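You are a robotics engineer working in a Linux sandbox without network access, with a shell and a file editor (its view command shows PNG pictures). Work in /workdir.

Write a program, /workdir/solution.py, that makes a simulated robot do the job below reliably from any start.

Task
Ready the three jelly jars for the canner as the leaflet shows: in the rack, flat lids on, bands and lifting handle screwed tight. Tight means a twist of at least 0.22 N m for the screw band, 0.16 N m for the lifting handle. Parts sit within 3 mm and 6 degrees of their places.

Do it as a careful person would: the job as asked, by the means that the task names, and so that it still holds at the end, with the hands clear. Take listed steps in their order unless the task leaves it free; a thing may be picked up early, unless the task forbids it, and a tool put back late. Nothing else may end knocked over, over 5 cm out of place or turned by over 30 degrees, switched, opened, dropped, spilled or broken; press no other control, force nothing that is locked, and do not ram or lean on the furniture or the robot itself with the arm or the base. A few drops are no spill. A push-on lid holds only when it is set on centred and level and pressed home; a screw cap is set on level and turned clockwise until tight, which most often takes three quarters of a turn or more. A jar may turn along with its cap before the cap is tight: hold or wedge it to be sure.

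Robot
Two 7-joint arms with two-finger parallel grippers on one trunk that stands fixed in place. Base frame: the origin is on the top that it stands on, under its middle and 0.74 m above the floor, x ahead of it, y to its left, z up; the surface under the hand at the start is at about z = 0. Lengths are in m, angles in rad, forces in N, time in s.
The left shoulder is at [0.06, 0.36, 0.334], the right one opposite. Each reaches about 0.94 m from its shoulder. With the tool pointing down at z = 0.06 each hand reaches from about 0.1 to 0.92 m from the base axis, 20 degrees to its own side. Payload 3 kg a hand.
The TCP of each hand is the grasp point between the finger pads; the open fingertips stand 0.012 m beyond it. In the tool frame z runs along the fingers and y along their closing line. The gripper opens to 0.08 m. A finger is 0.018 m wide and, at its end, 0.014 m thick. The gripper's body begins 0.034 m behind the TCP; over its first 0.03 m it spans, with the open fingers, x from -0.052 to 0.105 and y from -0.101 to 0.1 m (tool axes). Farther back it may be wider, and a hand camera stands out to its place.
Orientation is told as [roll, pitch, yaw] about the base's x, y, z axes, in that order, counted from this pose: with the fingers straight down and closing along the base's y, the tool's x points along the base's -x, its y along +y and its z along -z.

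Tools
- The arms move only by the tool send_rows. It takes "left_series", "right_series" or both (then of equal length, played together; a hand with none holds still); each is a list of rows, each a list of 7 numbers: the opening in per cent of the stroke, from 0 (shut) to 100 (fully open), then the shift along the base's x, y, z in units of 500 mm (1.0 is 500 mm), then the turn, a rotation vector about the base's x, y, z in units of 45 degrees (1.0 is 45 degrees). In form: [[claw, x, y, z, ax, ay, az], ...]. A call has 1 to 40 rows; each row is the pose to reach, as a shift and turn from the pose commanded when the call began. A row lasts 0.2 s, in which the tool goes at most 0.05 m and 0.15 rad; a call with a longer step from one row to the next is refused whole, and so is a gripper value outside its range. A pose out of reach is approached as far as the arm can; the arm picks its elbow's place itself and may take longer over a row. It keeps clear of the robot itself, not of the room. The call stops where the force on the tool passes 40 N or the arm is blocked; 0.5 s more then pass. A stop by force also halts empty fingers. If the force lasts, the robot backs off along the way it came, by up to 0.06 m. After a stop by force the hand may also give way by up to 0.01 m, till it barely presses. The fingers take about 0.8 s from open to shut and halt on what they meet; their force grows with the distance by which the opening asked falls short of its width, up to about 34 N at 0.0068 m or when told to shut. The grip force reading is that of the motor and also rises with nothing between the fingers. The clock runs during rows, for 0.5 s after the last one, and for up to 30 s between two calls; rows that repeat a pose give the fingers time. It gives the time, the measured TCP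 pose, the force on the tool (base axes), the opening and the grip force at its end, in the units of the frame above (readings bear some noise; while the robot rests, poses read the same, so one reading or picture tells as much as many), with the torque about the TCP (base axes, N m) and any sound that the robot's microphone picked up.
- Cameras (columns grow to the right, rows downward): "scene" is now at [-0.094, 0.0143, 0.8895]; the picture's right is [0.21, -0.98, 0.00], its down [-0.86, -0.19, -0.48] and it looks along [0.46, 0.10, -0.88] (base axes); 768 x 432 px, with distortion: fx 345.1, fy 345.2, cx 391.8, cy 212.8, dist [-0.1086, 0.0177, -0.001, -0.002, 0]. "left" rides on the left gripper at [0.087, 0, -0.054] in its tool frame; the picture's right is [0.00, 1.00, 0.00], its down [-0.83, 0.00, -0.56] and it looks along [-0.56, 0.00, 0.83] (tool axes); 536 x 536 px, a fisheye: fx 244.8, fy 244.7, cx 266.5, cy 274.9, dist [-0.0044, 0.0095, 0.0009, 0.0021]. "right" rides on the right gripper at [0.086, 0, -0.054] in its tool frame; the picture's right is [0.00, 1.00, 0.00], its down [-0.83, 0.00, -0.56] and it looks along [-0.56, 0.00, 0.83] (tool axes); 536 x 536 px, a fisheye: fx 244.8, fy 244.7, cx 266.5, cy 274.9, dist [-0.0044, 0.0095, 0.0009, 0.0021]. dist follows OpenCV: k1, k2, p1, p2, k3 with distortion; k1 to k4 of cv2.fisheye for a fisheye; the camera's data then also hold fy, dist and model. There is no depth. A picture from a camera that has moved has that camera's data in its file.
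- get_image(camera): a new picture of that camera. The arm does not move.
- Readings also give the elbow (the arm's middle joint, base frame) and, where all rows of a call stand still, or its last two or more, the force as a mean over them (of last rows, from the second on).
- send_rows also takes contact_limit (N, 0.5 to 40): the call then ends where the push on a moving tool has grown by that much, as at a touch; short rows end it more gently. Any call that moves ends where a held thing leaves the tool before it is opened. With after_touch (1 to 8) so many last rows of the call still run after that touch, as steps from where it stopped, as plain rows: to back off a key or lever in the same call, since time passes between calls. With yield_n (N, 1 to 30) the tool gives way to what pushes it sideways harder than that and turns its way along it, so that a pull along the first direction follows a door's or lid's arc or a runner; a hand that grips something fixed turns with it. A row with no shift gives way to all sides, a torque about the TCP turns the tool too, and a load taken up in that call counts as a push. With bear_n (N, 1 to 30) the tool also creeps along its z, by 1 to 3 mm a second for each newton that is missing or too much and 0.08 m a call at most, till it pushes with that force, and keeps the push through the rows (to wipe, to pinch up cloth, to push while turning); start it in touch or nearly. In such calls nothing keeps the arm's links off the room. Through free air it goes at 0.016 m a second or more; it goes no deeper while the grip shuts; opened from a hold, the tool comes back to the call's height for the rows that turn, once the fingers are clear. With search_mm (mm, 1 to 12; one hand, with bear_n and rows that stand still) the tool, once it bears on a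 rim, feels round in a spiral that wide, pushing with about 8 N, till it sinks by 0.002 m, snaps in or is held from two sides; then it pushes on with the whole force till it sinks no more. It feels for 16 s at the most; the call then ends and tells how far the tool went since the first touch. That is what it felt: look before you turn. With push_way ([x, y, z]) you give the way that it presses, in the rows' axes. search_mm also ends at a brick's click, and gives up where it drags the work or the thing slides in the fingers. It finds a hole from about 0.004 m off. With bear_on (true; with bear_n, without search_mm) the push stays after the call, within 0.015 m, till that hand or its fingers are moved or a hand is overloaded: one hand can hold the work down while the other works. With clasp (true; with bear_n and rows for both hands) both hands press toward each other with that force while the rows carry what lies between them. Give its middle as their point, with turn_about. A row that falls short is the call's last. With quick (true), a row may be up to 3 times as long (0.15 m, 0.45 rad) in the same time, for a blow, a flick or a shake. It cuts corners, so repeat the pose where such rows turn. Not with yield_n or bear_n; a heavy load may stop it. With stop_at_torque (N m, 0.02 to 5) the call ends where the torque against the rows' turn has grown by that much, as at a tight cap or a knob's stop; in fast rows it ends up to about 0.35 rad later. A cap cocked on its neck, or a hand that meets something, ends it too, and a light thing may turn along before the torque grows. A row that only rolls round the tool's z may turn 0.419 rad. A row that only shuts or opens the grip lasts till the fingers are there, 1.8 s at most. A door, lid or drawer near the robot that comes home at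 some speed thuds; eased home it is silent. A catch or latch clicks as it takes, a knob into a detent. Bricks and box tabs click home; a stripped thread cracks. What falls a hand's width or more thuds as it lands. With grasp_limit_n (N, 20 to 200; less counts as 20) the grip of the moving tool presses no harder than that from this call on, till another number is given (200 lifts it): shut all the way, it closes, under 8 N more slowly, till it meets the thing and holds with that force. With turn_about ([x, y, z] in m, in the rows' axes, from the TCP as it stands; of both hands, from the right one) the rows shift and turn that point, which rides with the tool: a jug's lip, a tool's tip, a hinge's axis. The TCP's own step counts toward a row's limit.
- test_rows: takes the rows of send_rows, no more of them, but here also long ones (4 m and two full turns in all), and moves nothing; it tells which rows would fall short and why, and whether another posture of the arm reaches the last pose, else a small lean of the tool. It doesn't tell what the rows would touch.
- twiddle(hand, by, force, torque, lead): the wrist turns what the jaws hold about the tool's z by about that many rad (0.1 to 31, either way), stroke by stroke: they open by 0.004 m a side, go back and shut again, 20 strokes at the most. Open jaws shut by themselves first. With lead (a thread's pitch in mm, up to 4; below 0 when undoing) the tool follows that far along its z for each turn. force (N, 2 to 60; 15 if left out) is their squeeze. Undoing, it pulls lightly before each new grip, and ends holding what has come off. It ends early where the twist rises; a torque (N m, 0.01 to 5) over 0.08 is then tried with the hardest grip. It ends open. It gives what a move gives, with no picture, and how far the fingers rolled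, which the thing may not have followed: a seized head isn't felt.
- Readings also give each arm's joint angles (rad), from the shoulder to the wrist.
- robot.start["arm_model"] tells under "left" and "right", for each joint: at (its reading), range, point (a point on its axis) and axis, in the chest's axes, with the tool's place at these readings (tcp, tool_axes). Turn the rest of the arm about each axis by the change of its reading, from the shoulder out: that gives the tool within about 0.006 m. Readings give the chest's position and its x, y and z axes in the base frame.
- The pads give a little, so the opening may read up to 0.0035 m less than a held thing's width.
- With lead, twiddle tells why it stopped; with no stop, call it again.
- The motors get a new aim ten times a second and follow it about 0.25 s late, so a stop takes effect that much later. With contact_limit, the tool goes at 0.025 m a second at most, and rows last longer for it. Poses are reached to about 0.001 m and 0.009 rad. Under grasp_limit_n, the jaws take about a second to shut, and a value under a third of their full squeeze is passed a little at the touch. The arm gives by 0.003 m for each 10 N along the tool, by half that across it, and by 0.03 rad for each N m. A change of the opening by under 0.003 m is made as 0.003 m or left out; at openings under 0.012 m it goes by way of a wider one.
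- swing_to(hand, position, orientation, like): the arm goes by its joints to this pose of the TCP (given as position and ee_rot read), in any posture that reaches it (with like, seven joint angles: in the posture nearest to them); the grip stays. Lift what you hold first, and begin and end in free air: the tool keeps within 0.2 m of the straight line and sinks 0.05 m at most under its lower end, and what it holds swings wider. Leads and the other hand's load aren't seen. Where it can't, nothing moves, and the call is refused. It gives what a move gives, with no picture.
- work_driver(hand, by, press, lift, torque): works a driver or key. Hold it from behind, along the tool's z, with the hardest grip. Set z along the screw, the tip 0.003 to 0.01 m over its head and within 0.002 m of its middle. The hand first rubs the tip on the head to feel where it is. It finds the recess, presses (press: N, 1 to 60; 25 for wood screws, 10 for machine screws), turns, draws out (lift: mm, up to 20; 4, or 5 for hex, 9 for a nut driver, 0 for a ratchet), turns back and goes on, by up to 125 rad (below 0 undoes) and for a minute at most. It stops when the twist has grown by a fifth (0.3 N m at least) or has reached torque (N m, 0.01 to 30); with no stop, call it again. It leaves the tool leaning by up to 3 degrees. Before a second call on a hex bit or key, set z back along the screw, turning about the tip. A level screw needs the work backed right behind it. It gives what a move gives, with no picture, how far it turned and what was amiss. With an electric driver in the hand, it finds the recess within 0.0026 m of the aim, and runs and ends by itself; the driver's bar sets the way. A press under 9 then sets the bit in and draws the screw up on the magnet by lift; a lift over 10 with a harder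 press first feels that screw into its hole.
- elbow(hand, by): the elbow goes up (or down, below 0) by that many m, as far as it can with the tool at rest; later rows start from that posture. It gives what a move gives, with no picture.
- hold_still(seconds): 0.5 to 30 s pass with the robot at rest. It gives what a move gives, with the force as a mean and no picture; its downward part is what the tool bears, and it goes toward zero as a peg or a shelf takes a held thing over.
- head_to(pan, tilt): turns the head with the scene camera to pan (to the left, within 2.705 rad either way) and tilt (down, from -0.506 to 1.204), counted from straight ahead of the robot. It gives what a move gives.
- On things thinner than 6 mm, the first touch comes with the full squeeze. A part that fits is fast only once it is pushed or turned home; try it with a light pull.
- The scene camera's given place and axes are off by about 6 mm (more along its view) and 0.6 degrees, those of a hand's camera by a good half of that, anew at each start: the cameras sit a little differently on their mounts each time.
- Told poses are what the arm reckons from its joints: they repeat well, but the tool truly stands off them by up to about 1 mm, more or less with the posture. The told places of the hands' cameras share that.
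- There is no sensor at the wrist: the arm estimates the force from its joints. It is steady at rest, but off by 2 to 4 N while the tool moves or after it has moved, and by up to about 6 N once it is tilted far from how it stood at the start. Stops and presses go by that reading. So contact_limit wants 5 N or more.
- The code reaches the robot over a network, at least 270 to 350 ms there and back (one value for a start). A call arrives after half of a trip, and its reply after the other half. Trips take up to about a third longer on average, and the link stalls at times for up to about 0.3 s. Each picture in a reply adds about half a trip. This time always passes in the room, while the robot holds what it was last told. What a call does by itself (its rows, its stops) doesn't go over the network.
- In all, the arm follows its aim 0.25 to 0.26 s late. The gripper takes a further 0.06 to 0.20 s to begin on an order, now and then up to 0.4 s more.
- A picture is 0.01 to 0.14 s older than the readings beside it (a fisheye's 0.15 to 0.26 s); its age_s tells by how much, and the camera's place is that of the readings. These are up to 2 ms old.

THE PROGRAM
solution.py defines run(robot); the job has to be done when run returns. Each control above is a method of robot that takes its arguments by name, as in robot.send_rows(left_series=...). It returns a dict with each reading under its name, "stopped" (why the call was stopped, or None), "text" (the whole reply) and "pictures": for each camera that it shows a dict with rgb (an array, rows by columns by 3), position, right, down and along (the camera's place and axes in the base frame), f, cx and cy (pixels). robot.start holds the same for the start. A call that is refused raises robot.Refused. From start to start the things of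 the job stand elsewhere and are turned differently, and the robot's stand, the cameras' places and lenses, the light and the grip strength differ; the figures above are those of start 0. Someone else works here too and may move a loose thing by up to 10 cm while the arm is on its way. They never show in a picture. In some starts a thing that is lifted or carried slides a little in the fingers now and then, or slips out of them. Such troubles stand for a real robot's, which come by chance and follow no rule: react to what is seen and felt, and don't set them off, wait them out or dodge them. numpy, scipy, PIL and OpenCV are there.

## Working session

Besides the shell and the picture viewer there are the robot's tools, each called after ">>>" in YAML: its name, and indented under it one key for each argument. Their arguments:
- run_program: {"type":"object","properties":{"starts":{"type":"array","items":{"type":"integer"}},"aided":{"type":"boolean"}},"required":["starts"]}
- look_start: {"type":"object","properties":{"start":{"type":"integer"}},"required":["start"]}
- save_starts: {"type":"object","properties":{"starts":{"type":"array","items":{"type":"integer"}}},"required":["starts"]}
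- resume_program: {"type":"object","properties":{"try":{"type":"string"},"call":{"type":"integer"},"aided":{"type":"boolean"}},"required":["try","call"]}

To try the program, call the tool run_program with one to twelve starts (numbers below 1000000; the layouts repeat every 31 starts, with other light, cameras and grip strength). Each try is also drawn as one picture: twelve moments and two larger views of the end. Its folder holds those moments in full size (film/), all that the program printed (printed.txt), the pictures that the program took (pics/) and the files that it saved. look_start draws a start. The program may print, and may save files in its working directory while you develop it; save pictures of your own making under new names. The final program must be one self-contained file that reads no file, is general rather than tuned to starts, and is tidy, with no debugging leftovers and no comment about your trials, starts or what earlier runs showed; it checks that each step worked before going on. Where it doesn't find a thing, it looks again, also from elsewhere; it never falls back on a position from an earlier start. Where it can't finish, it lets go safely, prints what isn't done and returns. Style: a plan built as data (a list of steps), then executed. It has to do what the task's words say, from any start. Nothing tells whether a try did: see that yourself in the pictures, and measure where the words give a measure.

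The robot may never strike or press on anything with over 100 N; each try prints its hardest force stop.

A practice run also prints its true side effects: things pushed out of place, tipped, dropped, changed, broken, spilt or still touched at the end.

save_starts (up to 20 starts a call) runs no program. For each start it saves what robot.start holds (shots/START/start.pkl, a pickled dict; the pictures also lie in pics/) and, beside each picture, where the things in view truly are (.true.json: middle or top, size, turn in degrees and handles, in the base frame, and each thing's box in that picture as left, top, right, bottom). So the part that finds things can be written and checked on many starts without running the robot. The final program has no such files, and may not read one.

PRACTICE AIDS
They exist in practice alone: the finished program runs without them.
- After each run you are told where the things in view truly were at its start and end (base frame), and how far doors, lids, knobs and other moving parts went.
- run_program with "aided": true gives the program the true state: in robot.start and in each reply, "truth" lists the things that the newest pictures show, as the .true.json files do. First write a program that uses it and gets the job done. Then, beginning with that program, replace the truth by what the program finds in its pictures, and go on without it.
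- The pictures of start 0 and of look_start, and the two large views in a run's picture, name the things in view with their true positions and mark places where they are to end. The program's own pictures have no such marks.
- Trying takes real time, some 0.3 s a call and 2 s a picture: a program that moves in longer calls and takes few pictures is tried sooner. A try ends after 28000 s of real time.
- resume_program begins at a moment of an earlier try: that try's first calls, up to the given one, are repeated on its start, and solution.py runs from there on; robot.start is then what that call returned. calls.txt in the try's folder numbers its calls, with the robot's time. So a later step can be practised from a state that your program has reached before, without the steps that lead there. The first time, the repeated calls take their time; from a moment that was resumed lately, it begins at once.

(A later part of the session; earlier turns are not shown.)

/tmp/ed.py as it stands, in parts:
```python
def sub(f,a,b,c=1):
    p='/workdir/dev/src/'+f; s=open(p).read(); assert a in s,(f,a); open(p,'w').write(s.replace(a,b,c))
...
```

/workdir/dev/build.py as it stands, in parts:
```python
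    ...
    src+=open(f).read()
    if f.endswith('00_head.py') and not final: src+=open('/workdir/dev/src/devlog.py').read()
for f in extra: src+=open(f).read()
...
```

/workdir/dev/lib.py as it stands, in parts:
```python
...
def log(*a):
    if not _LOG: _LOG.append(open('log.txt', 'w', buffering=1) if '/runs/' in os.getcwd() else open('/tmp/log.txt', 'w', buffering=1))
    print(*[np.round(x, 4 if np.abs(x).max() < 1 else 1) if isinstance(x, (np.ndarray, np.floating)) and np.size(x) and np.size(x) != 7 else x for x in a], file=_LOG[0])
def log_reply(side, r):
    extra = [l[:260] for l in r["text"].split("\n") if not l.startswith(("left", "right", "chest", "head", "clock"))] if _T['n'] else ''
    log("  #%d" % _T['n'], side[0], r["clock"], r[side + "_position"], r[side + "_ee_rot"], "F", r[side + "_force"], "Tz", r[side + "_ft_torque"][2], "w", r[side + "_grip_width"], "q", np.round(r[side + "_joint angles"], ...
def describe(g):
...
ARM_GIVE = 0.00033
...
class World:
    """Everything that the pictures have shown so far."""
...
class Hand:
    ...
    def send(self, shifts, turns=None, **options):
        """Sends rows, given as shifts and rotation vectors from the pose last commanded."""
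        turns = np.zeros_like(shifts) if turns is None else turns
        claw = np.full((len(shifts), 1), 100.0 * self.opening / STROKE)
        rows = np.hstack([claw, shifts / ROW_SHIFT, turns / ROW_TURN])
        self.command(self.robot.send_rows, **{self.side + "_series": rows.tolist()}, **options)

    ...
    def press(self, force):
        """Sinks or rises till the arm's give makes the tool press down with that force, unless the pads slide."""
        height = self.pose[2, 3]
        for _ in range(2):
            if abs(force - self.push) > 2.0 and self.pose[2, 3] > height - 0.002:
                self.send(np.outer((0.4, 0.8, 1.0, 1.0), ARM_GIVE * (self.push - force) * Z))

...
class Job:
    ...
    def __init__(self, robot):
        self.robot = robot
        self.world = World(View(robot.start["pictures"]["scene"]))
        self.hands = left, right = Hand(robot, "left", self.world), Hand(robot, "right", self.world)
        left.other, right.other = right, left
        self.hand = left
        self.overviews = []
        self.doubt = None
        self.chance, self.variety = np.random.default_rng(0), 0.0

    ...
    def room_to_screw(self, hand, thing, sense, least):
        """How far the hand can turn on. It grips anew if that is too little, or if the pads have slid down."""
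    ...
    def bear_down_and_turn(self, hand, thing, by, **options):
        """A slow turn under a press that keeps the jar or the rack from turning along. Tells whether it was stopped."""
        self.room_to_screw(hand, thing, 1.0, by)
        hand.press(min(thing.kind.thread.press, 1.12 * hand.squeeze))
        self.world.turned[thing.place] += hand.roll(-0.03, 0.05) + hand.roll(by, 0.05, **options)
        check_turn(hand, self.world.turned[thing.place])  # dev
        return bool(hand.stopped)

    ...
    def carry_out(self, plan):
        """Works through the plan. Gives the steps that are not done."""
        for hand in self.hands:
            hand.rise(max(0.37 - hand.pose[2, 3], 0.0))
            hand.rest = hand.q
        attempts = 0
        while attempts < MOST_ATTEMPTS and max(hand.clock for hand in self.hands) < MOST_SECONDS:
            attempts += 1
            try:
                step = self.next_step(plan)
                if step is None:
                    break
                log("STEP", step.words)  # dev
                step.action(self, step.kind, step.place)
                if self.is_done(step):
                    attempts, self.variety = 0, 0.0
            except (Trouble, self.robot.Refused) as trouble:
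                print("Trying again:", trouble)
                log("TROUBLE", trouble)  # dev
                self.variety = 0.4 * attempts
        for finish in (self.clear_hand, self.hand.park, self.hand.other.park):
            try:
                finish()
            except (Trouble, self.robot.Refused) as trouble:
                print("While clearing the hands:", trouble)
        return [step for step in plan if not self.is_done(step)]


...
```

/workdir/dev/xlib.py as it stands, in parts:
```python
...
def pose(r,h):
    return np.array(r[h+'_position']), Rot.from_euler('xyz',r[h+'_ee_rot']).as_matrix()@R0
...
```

```bash
cd /workdir; cat > /tmp/e2.py <<'E'
import sys; sys.path.insert(0,'/tmp')
from ed import *
sub('50_hand.py','''            if abs(force - self.push) > 2.0 and self.pose[2, 3] > height - 0.002:
                self.send(np.outer((0.4, 0.8, 1.0, 1.0), ARM_GIVE * (self.push - force) * Z))''','''            if abs(force - self.push) > 3.0 and self.pose[2, 3] > height - 0.002:
                self.send(np.outer((0.35, 0.65, 0.85, 1.0, 1.0), ARM_GIVE * (self.push - force) * Z))''')
sub('60_job.py','''        self.room_to_screw(hand, thing, 1.0, by)
        hand.press(min(thing.kind.thread.press, 1.12 * hand.squeeze))
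''','''        for share in (1.08, 1.03, 0.98):
            self.room_to_screw(hand, thing, 1.0, by)
            force = min(thing.kind.thread.press, share * hand.squeeze)
            hand.press(force)
            if hand.push > force - 4.0:
                break
''')
sub('60_job.py','''            except (Trouble, self.robot.Refused) as trouble:
                print("Trying again:", trouble)
                log("TROUBLE", trouble)  # dev
''','''            except self.failures as trouble:
                print("Trying again:", trouble)
                log("TROUBLE", trouble, "" if isinstance(trouble, Trouble) else __import__("traceback").format_exc())  # dev
''')
sub('60_job.py','''            except (Trouble, self.robot.Refused) as trouble:
                print("While''','''            except self.failures as trouble:
                print("While''')
sub('60_job.py','''        self.robot = robot
        self.world = World(''','''        self.robot = robot
        self.failures = (Trouble, robot.Refused, ValueError, IndexError, cv2.error)
        self.world = World(''')
sub('devlog.py','"w", r[side + "_grip_width"],','"w", r[side + "_grip_width"], r[side + "_grip_force"],')
E
python3 /tmp/e2.py; python3 dev/build.py dev/lib.py; python3 dev/build.py solution.py; dev/dry.sh 29; (nohup sh -c 'while true; do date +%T; free -m | sed -n 2p; ps -eo rss,time,cmd --sort=-rss | head -14 | cut -c1-80; sleep 240; done' > /tmp/mem.txt 2>&1 &)
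```

```text
      1 29 calls 257 clock 534 cpu 25.9 [10]
```

>>> run_program:
  starts: [33,34,35,36,38,40,41,45,49,60]
  aided: true

```text
start 33: the program ran to its end; ended at 1122 s after 540 calls; force stops 0; side effects: none; picture: runs/029_start33/film.png
truly, at the start (base frame, m): canning rack middle [0.352, 0.19, 0.013], turned -90.0 degrees; currant jelly jar middle [0.231, 0.475, 0.031], turned 44.0 degrees; flat lid middle [0.268, 0.008, 0.029], turned -97.0 degrees; currant jelly jar middle [0.426, 0.286, 0.027], turned -171.0 degrees; flat lid middle [0.355, -0.002, 0.029], turned -97.0 degrees; currant jelly jar middle [0.415, 0.436, 0.043], turned 30.0 degrees; flat lid middle [0.442, -0.013, 0.029], turned -97.0 degrees; lifting handle middle [0.317, 0.417, 0.024], turned -115.0 degrees; screw band middle [0.257, -0.122, 0.019], turned 130.0 degrees; screw band middle [0.345, -0.088, 0.02], turned -97.0 degrees; screw band middle [0.432, -0.098, 0.02], turned -97.0 degrees; canning leaflet middle [0.629, 0.187, 0.133], turned -91.0 degrees; yellow t-shirt middle [0.537, -0.285, 0.006], its own corners (two of the hem, then the upper outer ends) [[0.371, -0.409, 0.002], [0.703, -0.409, 0.002], [0.605, -0.306, 0.005], [0.468, -0.301, 0.005]], the middle of its top edge [0.537, -0.385, 0.006], 51% lying open; lid board middle [0.35, -0.045, 0.014], turned -97.0 degrees; jar board middle [0.361, 0.395, 0.02], turned -85.0 degrees
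truly, at the end (base frame, m): canning rack middle [0.358, 0.203, 0.013], turned -91.0 degrees; currant jelly jar middle [0.332, 0.249, 0.034], turned 138.0 degrees; flat lid middle [0.332, 0.249, 0.065], turned -139.0 degrees; currant jelly jar middle [0.331, 0.158, 0.034], turned 72.0 degrees; flat lid middle [0.411, 0.203, 0.065], turned -109.0 degrees; currant jelly jar middle [0.411, 0.203, 0.034], turned -28.0 degrees; flat lid middle [0.331, 0.158, 0.065], turned -106.0 degrees; lifting handle middle [0.375, 0.179, 0.018], turned 5.0 degrees; screw band middle [0.331, 0.158, 0.062], turned -124.0 degrees; screw band middle [0.411, 0.203, 0.062], turned 167.0 degrees; screw band middle [0.332, 0.249, 0.062], turned 180.0 degrees; jar board middle [0.361, 0.395, 0.02], turned -85.0 degrees; yellow t-shirt middle [0.537, -0.285, 0.006], its own corners (two of the hem, then the upper outer ends) [[0.371, -0.409, 0.002], [0.703, -0.409, 0.002], [0.605, -0.306, 0.005], [0.468, -0.301, 0.005]], the middle of its top edge [0.537, -0.385, 0.006], 51% lying open
Trying again: the jar does not sit in its place
Trying again: the handle does not sit in its place
Trying again: the fingers did not close on the handle
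Trying again: the handle does not sit in its place
Trying again: no handle shows on the table
Trying again: no handle shows on the table
Trying again: no handle shows on the table
Trying again: no handle shows on the table
Not done: lifting handle onto the stud; lifting handle tight

start 34: the program ran to its end; ended at 1079 s after 514 calls; force stops 0; side effects: none; picture: runs/029_start34/film.png
truly, at the start (base frame, m): canning rack middle [0.352, 0.19, 0.013], turned -90.0 degrees; flat lid middle [0.263, 0.014, 0.029], turned -88.0 degrees; currant jelly jar middle [0.327, 0.463, 0.037], turned -110.0 degrees; flat lid middle [0.351, 0.017, 0.029], turned -88.0 degrees; currant jelly jar middle [0.421, 0.321, 0.038], turned -40.0 degrees; flat lid middle [0.438, 0.02, 0.029], turned -88.0 degrees; lifting handle middle [0.397, 0.431, 0.021], turned 32.0 degrees; screw band middle [0.265, -0.072, 0.02], turned -88.0 degrees; screw band middle [0.361, -0.088, 0.02], turned -76.0 degrees; screw band middle [0.47, -0.068, 0.02], turned 48.0 degrees; canning leaflet middle [0.625, 0.249, 0.133], turned -90.0 degrees; yellow t-shirt middle [0.537, -0.285, 0.006], its own corners (two of the hem, then the upper outer ends) [[0.371, -0.409, 0.002], [0.703, -0.409, 0.002], [0.605, -0.306, 0.005], [0.468, -0.301, 0.005]], the middle of its top edge [0.537, -0.385, 0.006], 51% lying open; jar board middle [0.362, 0.39, 0.02], turned -90.0 degrees; lid board middle [0.352, -0.026, 0.014], turned -88.0 degrees
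truly, at the end (base frame, m): canning rack middle [0.358, 0.206, 0.013], turned -93.0 degrees; currant jelly jar middle [0.329, 0.163, 0.034], turned 84.0 degrees; flat lid middle [0.33, 0.163, 0.065], turned -126.0 degrees; currant jelly jar middle [0.335, 0.252, 0.034], turned -99.0 degrees; flat lid middle [0.41, 0.203, 0.065], turned -127.0 degrees; currant jelly jar middle [0.41, 0.203, 0.034], turned -65.0 degrees; flat lid middle [0.335, 0.252, 0.065], turned -140.0 degrees; lifting handle middle [0.358, 0.206, 0.072], turned -42.0 degrees; screw band middle [0.41, 0.203, 0.062], turned 171.0 degrees; screw band middle [0.335, 0.252, 0.062], turned 180.0 degrees; screw band middle [0.329, 0.163, 0.062], turned -40.0 degrees; jar board middle [0.362, 0.39, 0.02], turned -90.0 degrees; yellow t-shirt middle [0.537, -0.285, 0.006], its own corners (two of the hem, then the upper outer ends) [[0.371, -0.409, 0.002], [0.703, -0.409, 0.002], [0.605, -0.306, 0.005], [0.468, -0.301, 0.005]], the middle of its top edge [0.537, -0.385, 0.006], 51% lying open; canning leaflet middle [0.625, 0.249, 0.133], turned -90.0 degrees
Trying again: the left arm has no way to put the jar down
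Trying again: the jar is no longer between the fingers
Trying again: the jar is no longer between the fingers
The jars are ready for the canner.

start 35: the program ran to its end; ended at 1422 s after 686 calls; force stops 0; side effects: none; picture: runs/029_start35/film.png
truly, at the start (base frame, m): canning rack middle [0.352, 0.19, 0.013], turned -90.0 degrees; currant jelly jar middle [0.217, 0.473, 0.031], turned -115.0 degrees; flat lid middle [0.253, 0.013, 0.029], turned -86.0 degrees; currant jelly jar middle [0.325, 0.509, 0.027], turned 14.0 degrees; flat lid middle [0.341, 0.019, 0.029], turned -86.0 degrees; currant jelly jar middle [0.417, 0.502, 0.026], turned -170.0 degrees; flat lid middle [0.429, 0.025, 0.029], turned -86.0 degrees; lifting handle middle [0.51, 0.444, 0.019], turned -60.0 degrees; screw band middle [0.262, -0.119, 0.018], turned -180.0 degrees; screw band middle [0.347, -0.067, 0.02], turned -86.0 degrees; screw band middle [0.476, -0.089, 0.016], turned 75.0 degrees; canning leaflet middle [0.641, 0.18, 0.133], turned -90.0 degrees; jar board middle [0.362, 0.39, 0.02], turned -90.0 degrees; yellow t-shirt middle [0.537, -0.285, 0.006], its own corners (two of the hem, then the upper outer ends) [[0.371, -0.409, 0.002], [0.703, -0.409, 0.002], [0.605, -0.306, 0.005], [0.468, -0.301, 0.005]], the middle of its top edge [0.537, -0.385, 0.006], 51% lying open; lid board middle [0.344, -0.024, 0.014], turned -86.0 degrees
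truly, at the end (base frame, m): canning rack middle [0.36, 0.204, 0.013], turned -91.0 degrees; currant jelly jar middle [0.413, 0.203, 0.034], turned 36.0 degrees; flat lid middle [0.333, 0.159, 0.065], turned -123.0 degrees; currant jelly jar middle [0.335, 0.248, 0.034], turned -135.0 degrees; flat lid middle [0.413, 0.202, 0.065], turned -131.0 degrees; currant jelly jar middle [0.333, 0.159, 0.034], turned 71.0 degrees; flat lid middle [0.335, 0.248, 0.065], turned -97.0 degrees; lifting handle middle [0.36, 0.204, 0.072], turned -135.0 degrees; screw band middle [0.333, 0.159, 0.062], turned -67.0 degrees; screw band middle [0.413, 0.203, 0.062], turned 130.0 degrees; screw band middle [0.335, 0.248, 0.062], turned 18.0 degrees; jar board middle [0.362, 0.39, 0.02], turned -90.0 degrees; yellow t-shirt middle [0.537, -0.285, 0.006], its own corners (two of the hem, then the upper outer ends) [[0.371, -0.409, 0.002], [0.703, -0.409, 0.002], [0.605, -0.306, 0.005], [0.468, -0.301, 0.005]], the middle of its top edge [0.537, -0.385, 0.006], 51% lying open
Trying again: the handle does not go down into its place
Trying again: the handle does not go down into its place
Trying again: the handle does not go down into its place
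The jars are ready for the canner.

start 36: the program ran to its end; ended at 1001 s after 477 calls; force stops 0; side effects: none; picture: runs/029_start36/film.png
truly, at the start (base frame, m): canning rack middle [0.352, -0.06, 0.013], turned -90.0 degrees; currant jelly jar middle [0.233, 0.154, 0.043], turned -123.0 degrees; flat lid middle [0.261, -0.238, 0.029], turned -89.0 degrees; currant jelly jar middle [0.329, 0.14, 0.043], turned -90.0 degrees; flat lid middle [0.349, -0.236, 0.029], turned -89.0 degrees; currant jelly jar middle [0.445, 0.252, 0.027], turned -174.0 degrees; flat lid middle [0.437, -0.234, 0.029], turned -89.0 degrees; lifting handle middle [0.454, 0.071, 0.019], turned -146.0 degrees; screw band middle [0.213, -0.332, 0.017], turned 30.0 degrees; screw band middle [0.351, -0.322, 0.02], turned -89.0 degrees; screw band middle [0.424, -0.332, 0.02], turned 180.0 degrees; canning leaflet middle [0.64, -0.137, 0.133], turned -90.0 degrees; yellow t-shirt middle [0.537, -0.535, 0.006], its own corners (two of the hem, then the upper outer ends) [[0.371, -0.659, 0.002], [0.703, -0.659, 0.002], [0.605, -0.556, 0.005], [0.468, -0.551, 0.005]], the middle of its top edge [0.537, -0.635, 0.006], 51% lying open; jar board middle [0.362, 0.14, 0.02], turned -90.0 degrees; lid board middle [0.35, -0.279, 0.014], turned -89.0 degrees
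truly, at the end (base frame, m): canning rack middle [0.357, -0.062, 0.013], turned -93.0 degrees; currant jelly jar middle [0.333, -0.016, 0.034], turned -160.0 degrees; flat lid middle [0.329, -0.105, 0.065], turned -110.0 degrees; currant jelly jar middle [0.409, -0.065, 0.034], turned -168.0 degrees; flat lid middle [0.409, -0.065, 0.065], turned -108.0 degrees; currant jelly jar middle [0.329, -0.105, 0.034], turned -159.0 degrees; flat lid middle [0.333, -0.016, 0.065], turned -93.0 degrees; lifting handle middle [0.357, -0.062, 0.072], turned -64.0 degrees; screw band middle [0.329, -0.105, 0.062], turned -96.0 degrees; screw band middle [0.409, -0.065, 0.062], turned 167.0 degrees; screw band middle [0.333, -0.016, 0.062], turned 56.0 degrees; yellow t-shirt middle [0.537, -0.535, 0.006], its own corners (two of the hem, then the upper outer ends) [[0.371, -0.659, 0.002], [0.703, -0.659, 0.002], [0.605, -0.556, 0.005], [0.468, -0.551, 0.005]], the middle of its top edge [0.537, -0.635, 0.006], 51% lying open; jar board middle [0.362, 0.14, 0.02], turned -90.0 degrees; lid board middle [0.35, -0.279, 0.014], turned -89.0 degrees
Trying again: the band is not where it was seen
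Trying again: the band is not where it was seen
Trying again: the handle does not sit in its place
The jars are ready for the canner.

start 38: the program ran to its end; ended at 937 s after 467 calls; force stops 1, the hardest at 40 N; side effects: none; picture: runs/029_start38/film.png
truly, at the start (base frame, m): canning rack middle [0.352, -0.01, 0.013], turned -90.0 degrees; currant jelly jar middle [0.262, 0.288, 0.031], turned 169.0 degrees; flat lid middle [0.255, -0.212, 0.029], turned -85.0 degrees; currant jelly jar middle [0.28, 0.183, 0.043], turned 47.0 degrees; flat lid middle [0.342, -0.204, 0.029], turned -85.0 degrees; currant jelly jar middle [0.421, 0.219, 0.043], turned -11.0 degrees; flat lid middle [0.43, -0.196, 0.029], turned -85.0 degrees; lifting handle middle [0.504, 0.251, 0.013], turned 65.0 degrees; screw band middle [0.235, -0.332, 0.016], turned -6.0 degrees; screw band middle [0.35, -0.29, 0.02], turned -85.0 degrees; screw band middle [0.437, -0.336, 0.016], turned 125.0 degrees; yellow t-shirt middle [0.537, -0.485, 0.006], its own corners (two of the hem, then the upper outer ends) [[0.371, -0.609, 0.002], [0.703, -0.609, 0.002], [0.605, -0.506, 0.005], [0.468, -0.501, 0.005]], the middle of its top edge [0.537, -0.585, 0.006], 51% lying open; canning leaflet middle [0.623, -0.092, 0.133], turned -88.0 degrees; lid board middle [0.346, -0.247, 0.014], turned -85.0 degrees
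truly, at the end (base frame, m): canning rack middle [0.353, -0.011, 0.013], turned -88.0 degrees; currant jelly jar middle [0.328, -0.056, 0.034], turned 99.0 degrees; flat lid middle [0.329, -0.056, 0.065], turned -119.0 degrees; currant jelly jar middle [0.405, -0.008, 0.034], turned -45.0 degrees; flat lid middle [0.405, -0.008, 0.065], turned -132.0 degrees; currant jelly jar middle [0.325, 0.034, 0.034], turned -126.0 degrees; flat lid middle [0.326, 0.034, 0.065], turned -125.0 degrees; lifting handle middle [0.353, -0.011, 0.072], turned -105.0 degrees; screw band middle [0.328, -0.056, 0.062], turned 102.0 degrees; screw band middle [0.405, -0.008, 0.062], turned 144.0 degrees; screw band middle [0.325, 0.034, 0.062], turned 86.0 degrees; yellow t-shirt middle [0.537, -0.485, 0.006], its own corners (two of the hem, then the upper outer ends) [[0.371, -0.609, 0.002], [0.703, -0.609, 0.002], [0.605, -0.506, 0.005], [0.468, -0.501, 0.005]], the middle of its top edge [0.537, -0.585, 0.006], 51% lying open; jar board middle [0.362, 0.19, 0.02], turned -90.0 degrees
The jars are ready for the canner.

start 40: the program ran to its end; ended at 917 s after 456 calls; force stops 1, the hardest at 40 N; side effects: none; picture: runs/029_start40/film.png
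truly, at the start (base frame, m): canning rack middle [0.302, -0.06, 0.013], turned -90.0 degrees; currant jelly jar middle [0.145, 0.141, 0.038], turned 127.0 degrees; flat lid middle [0.227, -0.251, 0.029], turned -95.0 degrees; currant jelly jar middle [0.252, 0.146, 0.043], turned -165.0 degrees; flat lid middle [0.315, -0.258, 0.029], turned -95.0 degrees; currant jelly jar middle [0.365, 0.121, 0.043], turned -91.0 degrees; flat lid middle [0.402, -0.266, 0.029], turned -95.0 degrees; lifting handle middle [0.452, 0.081, 0.02], turned 136.0 degrees; screw band middle [0.225, -0.391, 0.016], turned 180.0 degrees; screw band middle [0.307, -0.344, 0.02], turned -95.0 degrees; screw band middle [0.417, -0.389, 0.017], turned -121.0 degrees; canning leaflet middle [0.579, -0.084, 0.133], turned -91.0 degrees; yellow t-shirt middle [0.487, -0.535, 0.006], its own corners (two of the hem, then the upper outer ends) [[0.321, -0.659, 0.002], [0.653, -0.659, 0.002], [0.555, -0.556, 0.005], [0.418, -0.551, 0.005]], the middle of its top edge [0.487, -0.635, 0.006], 51% lying open; lid board middle [0.311, -0.301, 0.014], turned -95.0 degrees; jar board middle [0.313, 0.122, 0.02], turned -91.0 degrees
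truly, at the end (base frame, m): canning rack middle [0.305, -0.064, 0.013], turned -91.0 degrees; currant jelly jar middle [0.279, -0.109, 0.034], turned -165.0 degrees; flat lid middle [0.279, -0.018, 0.065], turned -94.0 degrees; currant jelly jar middle [0.279, -0.018, 0.034], turned 121.0 degrees; flat lid middle [0.357, -0.064, 0.065], turned -100.0 degrees; currant jelly jar middle [0.358, -0.064, 0.034], turned -126.0 degrees; flat lid middle [0.279, -0.108, 0.065], turned -154.0 degrees; lifting handle middle [0.305, -0.064, 0.072], turned 153.0 degrees; screw band middle [0.279, -0.109, 0.062], turned 81.0 degrees; screw band middle [0.358, -0.064, 0.062], turned 176.0 degrees; screw band middle [0.279, -0.018, 0.062], turned 145.0 degrees; yellow t-shirt middle [0.487, -0.535, 0.006], its own corners (two of the hem, then the upper outer ends) [[0.321, -0.659, 0.002], [0.653, -0.659, 0.002], [0.555, -0.556, 0.005], [0.418, -0.551, 0.005]], the middle of its top edge [0.487, -0.635, 0.006], 51% lying open; jar board middle [0.314, 0.122, 0.02], turned -91.0 degrees; lid board middle [0.311, -0.301, 0.014], turned -95.0 degrees
Trying again: there is no room to grasp a band
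The jars are ready for the canner.

start 41: the program ran to its end; ended at 1137 s after 579 calls; force stops 0; side effects: none; picture: runs/029_start41/film.png
truly, at the start (base frame, m): canning rack middle [0.352, 0.19, 0.013], turned -90.0 degrees; currant jelly jar middle [0.221, 0.487, 0.031], turned -165.0 degrees; flat lid middle [0.276, 0.003, 0.029], turned -92.0 degrees; currant jelly jar middle [0.326, 0.378, 0.043], turned -90.0 degrees; flat lid middle [0.364, 0.0, 0.029], turned -92.0 degrees; currant jelly jar middle [0.411, 0.378, 0.043], turned -90.0 degrees; flat lid middle [0.452, -0.002, 0.029], turned -92.0 degrees; lifting handle middle [0.415, 0.437, 0.019], turned -137.0 degrees; screw band middle [0.244, -0.088, 0.02], turned 43.0 degrees; screw band middle [0.337, -0.09, 0.02], turned 25.0 degrees; screw band middle [0.475, -0.077, 0.02], turned -73.0 degrees; yellow t-shirt middle [0.537, -0.285, 0.006], its own corners (two of the hem, then the upper outer ends) [[0.371, -0.409, 0.002], [0.703, -0.409, 0.002], [0.605, -0.306, 0.005], [0.468, -0.301, 0.005]], the middle of its top edge [0.537, -0.385, 0.006], 51% lying open; canning leaflet middle [0.633, 0.129, 0.133], turned -92.0 degrees; jar board middle [0.359, 0.378, 0.02], turned -90.0 degrees; lid board middle [0.363, -0.043, 0.014], turned -92.0 degrees
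truly, at the end (base frame, m): canning rack middle [0.357, 0.198, 0.013], turned -89.0 degrees; currant jelly jar middle [0.331, 0.154, 0.034], turned 63.0 degrees; flat lid middle [0.331, 0.243, 0.065], turned -117.0 degrees; currant jelly jar middle [0.41, 0.2, 0.034], turned -154.0 degrees; flat lid middle [0.409, 0.199, 0.065], turned -111.0 degrees; currant jelly jar middle [0.331, 0.243, 0.034], turned 94.0 degrees; flat lid middle [0.332, 0.153, 0.065], turned -119.0 degrees; lifting handle middle [0.375, 0.266, 0.014], turned 163.0 degrees; screw band middle [0.331, 0.154, 0.062], turned -115.0 degrees; screw band middle [0.41, 0.2, 0.062], turned -95.0 degrees; screw band middle [0.331, 0.243, 0.062], turned -155.0 degrees; jar board middle [0.358, 0.377, 0.02], turned -89.0 degrees; yellow t-shirt middle [0.537, -0.285, 0.006], its own corners (two of the hem, then the upper outer ends) [[0.371, -0.409, 0.002], [0.703, -0.409, 0.002], [0.605, -0.306, 0.005], [0.468, -0.301, 0.005]], the middle of its top edge [0.537, -0.385, 0.006], 51% lying open
Trying again: the handle does not go down into its place
Trying again: the handle does not go down into its place
Trying again: the handle does not go down into its place
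Trying again: the handle does not sit in its place
Trying again: the left hand did not get where it was sent (stopped in row 11 (left hand): the force on the tool changed by as much as was asked; the commanded pose now lies on the row's line, as far along as the tool got)
Trying again: the left hand did not get where it was sent (stopped in row 13 (left hand): the force on the tool changed by as much as was asked; the commanded pose now lies on the row's line, as far along as the tool got)
Trying again: the left hand did not get where it was sent (stopped in row 13 (left hand): the force on the tool changed by as much as was asked; the commanded pose now lies on the row's line, as far along as the tool got)
Not done: lifting handle onto the stud; lifting handle tight

start 45: the program ran to its end; ended at 821 s after 418 calls; force stops 0; side effects: none; picture: runs/029_start45/film.png
truly, at the start (base frame, m): canning rack middle [0.352, 0.19, 0.013], turned -90.0 degrees; currant jelly jar middle [0.226, 0.492, 0.027], turned -173.0 degrees; flat lid middle [0.264, -0.002, 0.029], turned -90.0 degrees; currant jelly jar middle [0.33, 0.342, 0.043], turned 110.0 degrees; flat lid middle [0.352, -0.002, 0.029], turned -90.0 degrees; currant jelly jar middle [0.418, 0.361, 0.043], turned -66.0 degrees; flat lid middle [0.44, -0.002, 0.029], turned -90.0 degrees; lifting handle middle [0.355, 0.443, 0.019], turned 156.0 degrees; screw band middle [0.223, -0.093, 0.02], turned 94.0 degrees; screw band middle [0.301, -0.118, 0.02], turned 162.0 degrees; screw band middle [0.495, -0.077, 0.016], turned 74.0 degrees; canning leaflet middle [0.63, 0.237, 0.133], turned -89.0 degrees; yellow t-shirt middle [0.537, -0.285, 0.006], its own corners (two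 of the hem, then the upper outer ends) [[0.371, -0.409, 0.002], [0.703, -0.409, 0.002], [0.605, -0.306, 0.005], [0.468, -0.301, 0.005]], the middle of its top edge [0.537, -0.385, 0.006], 51% lying open; lid board middle [0.352, -0.045, 0.014], turned -90.0 degrees; jar board middle [0.361, 0.386, 0.02], turned -87.0 degrees
truly, at the end (base frame, m): canning rack middle [0.354, 0.2, 0.013], turned -91.0 degrees; currant jelly jar middle [0.327, 0.155, 0.034], turned -122.0 degrees; flat lid middle [0.33, 0.246, 0.065], turned -111.0 degrees; currant jelly jar middle [0.407, 0.198, 0.034], turned 98.0 degrees; flat lid middle [0.407, 0.198, 0.065], turned -118.0 degrees; currant jelly jar middle [0.33, 0.246, 0.034], turned -88.0 degrees; flat lid middle [0.326, 0.155, 0.065], turned -123.0 degrees; lifting handle middle [0.354, 0.2, 0.072], turned -43.0 degrees; screw band middle [0.407, 0.198, 0.062], turned 11.0 degrees; screw band middle [0.33, 0.246, 0.062], turned -4.0 degrees; screw band middle [0.327, 0.155, 0.062], turned 12.0 degrees; jar board middle [0.361, 0.386, 0.02], turned -87.0 degrees; yellow t-shirt middle [0.537, -0.285, 0.006], its own corners (two of the hem, then the upper outer ends) [[0.371, -0.409, 0.002], [0.703, -0.409, 0.002], [0.605, -0.306, 0.005], [0.468, -0.301, 0.005]], the middle of its top edge [0.537, -0.385, 0.006], 51% lying open
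The jars are ready for the canner.

start 49: the program ran to its end; ended at 1337 s after 636 calls; force stops 0; side effects: none; picture: runs/029_start49/film.png
truly, at the start (base frame, m): canning rack middle [0.352, -0.01, 0.013], turned -90.0 degrees; currant jelly jar middle [0.151, 0.153, 0.027], turned -85.0 degrees; flat lid middle [0.28, -0.203, 0.029], turned -99.0 degrees; currant jelly jar middle [0.315, 0.26, 0.038], turned 101.0 degrees; flat lid middle [0.367, -0.216, 0.029], turned -99.0 degrees; currant jelly jar middle [0.414, 0.19, 0.043], turned -90.0 degrees; flat lid middle [0.454, -0.229, 0.029], turned -99.0 degrees; lifting handle middle [0.495, 0.131, 0.019], turned -143.0 degrees; screw band middle [0.25, -0.325, 0.02], turned -100.0 degrees; screw band middle [0.359, -0.328, 0.02], turned -170.0 degrees; screw band middle [0.441, -0.314, 0.02], turned -99.0 degrees; canning leaflet middle [0.632, -0.01, 0.133], turned -90.0 degrees; lid board middle [0.36, -0.259, 0.014], turned -99.0 degrees; yellow t-shirt middle [0.537, -0.485, 0.006], its own corners (two of the hem, then the upper outer ends) [[0.371, -0.609, 0.002], [0.703, -0.609, 0.002], [0.605, -0.506, 0.005], [0.468, -0.501, 0.005]], the middle of its top edge [0.537, -0.585, 0.006], 51% lying open; jar board middle [0.362, 0.19, 0.02], turned -90.0 degrees
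truly, at the end (base frame, m): canning rack middle [0.355, -0.013, 0.013], turned -91.0 degrees; currant jelly jar middle [0.329, -0.057, 0.034], turned 63.0 degrees; flat lid middle [0.408, -0.015, 0.065], turned -101.0 degrees; currant jelly jar middle [0.329, 0.033, 0.034], turned 111.0 degrees; flat lid middle [0.329, 0.034, 0.065], turned -91.0 degrees; currant jelly jar middle [0.408, -0.014, 0.034], turned -108.0 degrees; flat lid middle [0.329, -0.057, 0.065], turned -101.0 degrees; lifting handle middle [0.318, -0.008, 0.019], turned 55.0 degrees; screw band middle [0.329, -0.057, 0.062], turned -172.0 degrees; screw band middle [0.329, 0.033, 0.062], turned -22.0 degrees; screw band middle [0.408, -0.014, 0.062], turned 159.0 degrees; jar board middle [0.362, 0.19, 0.02], turned -90.0 degrees; yellow t-shirt middle [0.537, -0.485, 0.006], its own corners (two of the hem, then the upper outer ends) [[0.371, -0.609, 0.002], [0.703, -0.609, 0.002], [0.605, -0.506, 0.005], [0.468, -0.501, 0.005]], the middle of its top edge [0.537, -0.585, 0.006], 51% lying open
Trying again: the handle does not go down into its place
Trying again: the handle does not sit in its place
Trying again: the fingers did not close on the handle
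Trying again: no band shows on the table
Trying again: the fingers did not close on the handle
Trying again: the handle does not sit in its place
Trying again: no handle shows on the table
Trying again: there is no room to grasp a handle
Trying again: no handle shows on the table
Not done: lifting handle onto the stud; lifting handle tight

start 60: the program ran to its end; ended at 861 s after 435 calls; force stops 0; side effects: none; picture: runs/029_start60/film.png
truly, at the start (base frame, m): canning rack middle [0.352, -0.11, 0.013], turned -90.0 degrees; currant jelly jar middle [0.206, 0.16, 0.031], turned 58.0 degrees; flat lid middle [0.293, -0.315, 0.029], turned -89.0 degrees; currant jelly jar middle [0.299, 0.077, 0.043], turned 70.0 degrees; flat lid middle [0.381, -0.313, 0.029], turned -89.0 degrees; currant jelly jar middle [0.414, 0.082, 0.043], turned -90.0 degrees; flat lid middle [0.469, -0.31, 0.029], turned -89.0 degrees; lifting handle middle [0.492, 0.082, 0.072], turned -90.0 degrees; screw band middle [0.273, -0.426, 0.02], turned -178.0 degrees; screw band middle [0.384, -0.399, 0.02], turned -89.0 degrees; screw band middle [0.479, -0.404, 0.02], turned 172.0 degrees; canning leaflet middle [0.632, -0.11, 0.133], turned -90.0 degrees; yellow t-shirt middle [0.537, -0.585, 0.006], its own corners (two of the hem, then the upper outer ends) [[0.371, -0.709, 0.002], [0.703, -0.709, 0.002], [0.605, -0.606, 0.005], [0.468, -0.601, 0.005]], the middle of its top edge [0.537, -0.685, 0.006], 51% lying open; lid board middle [0.382, -0.356, 0.014], turned -89.0 degrees; jar board middle [0.362, 0.082, 0.02], turned -90.0 degrees
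truly, at the end (base frame, m): canning rack middle [0.356, -0.112, 0.013], turned -93.0 degrees; currant jelly jar middle [0.328, -0.156, 0.034], turned 168.0 degrees; flat lid middle [0.328, -0.156, 0.065], turned -122.0 degrees; currant jelly jar middle [0.408, -0.114, 0.034], turned -12.0 degrees; flat lid middle [0.409, -0.114, 0.065], turned -94.0 degrees; currant jelly jar middle [0.332, -0.066, 0.034], turned 74.0 degrees; flat lid middle [0.332, -0.066, 0.065], turned -30.0 degrees; lifting handle middle [0.356, -0.112, 0.072], turned -136.0 degrees; screw band middle [0.328, -0.156, 0.062], turned 28.0 degrees; screw band middle [0.408, -0.114, 0.062], turned 177.0 degrees; screw band middle [0.332, -0.066, 0.062], turned 87.0 degrees; yellow t-shirt middle [0.537, -0.585, 0.006], its own corners (two of the hem, then the upper outer ends) [[0.371, -0.709, 0.002], [0.703, -0.709, 0.002], [0.605, -0.606, 0.005], [0.468, -0.601, 0.005]], the middle of its top edge [0.537, -0.685, 0.006], 51% lying open; jar board middle [0.362, 0.083, 0.02], turned -90.0 degrees; lid board middle [0.382, -0.356, 0.014], turned -89.0 degrees
Trying again: the lid is no longer between the fingers
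Trying again: the lid is no longer between the fingers
Trying again: the handle is no longer between the fingers
The jars are ready for the canner.
```

```bash
cd /workdir; ls runs | tail -15; cat dev/lg.sh; sort -k3 -n /tmp/mem.txt | tail -3; wc -l dev/src/*
```

```text
024_start1
025_start1
026_start4
027_start4
028_start1
029_start33
029_start34
029_start35
029_start36
029_start38
029_start40
029_start41
029_start45
029_start49
029_start60
#!/bin/bash
# lg.sh run from to [width] : compact log
sed -n "$2,$3p" /workdir/runs/$1/log.txt | grep -v "option\|jar ways\| picture \|screwing" | sed 's/; the commanded pose is now the measured one//; s/ (the readings are from after the stop)//; s/, /,/g; s/  */ /g; s/\([^0-9]\)0\./\1./g' | cut -c1-${4:-200}
Mem:            3984        2956        1011          13         243        1027
Mem:            3984        3155         828          13         229         829
Mem:            3984        3243         731          13         238         741
    10 dev/src/00_head.py
    10 dev/src/05_const.py
   141 dev/src/10_geometry.py
   130 dev/src/20_arm.py
   140 dev/src/30_camera.py
   148 dev/src/32_fit.py
    99 dev/src/34_rack.py
    98 dev/src/35_table.py
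   257 dev/src/36_things.py
   271 dev/src/40_world.py
   328 dev/src/50_hand.py
   479 dev/src/60_job.py
    38 dev/src/devlog.py
  2149 total
```

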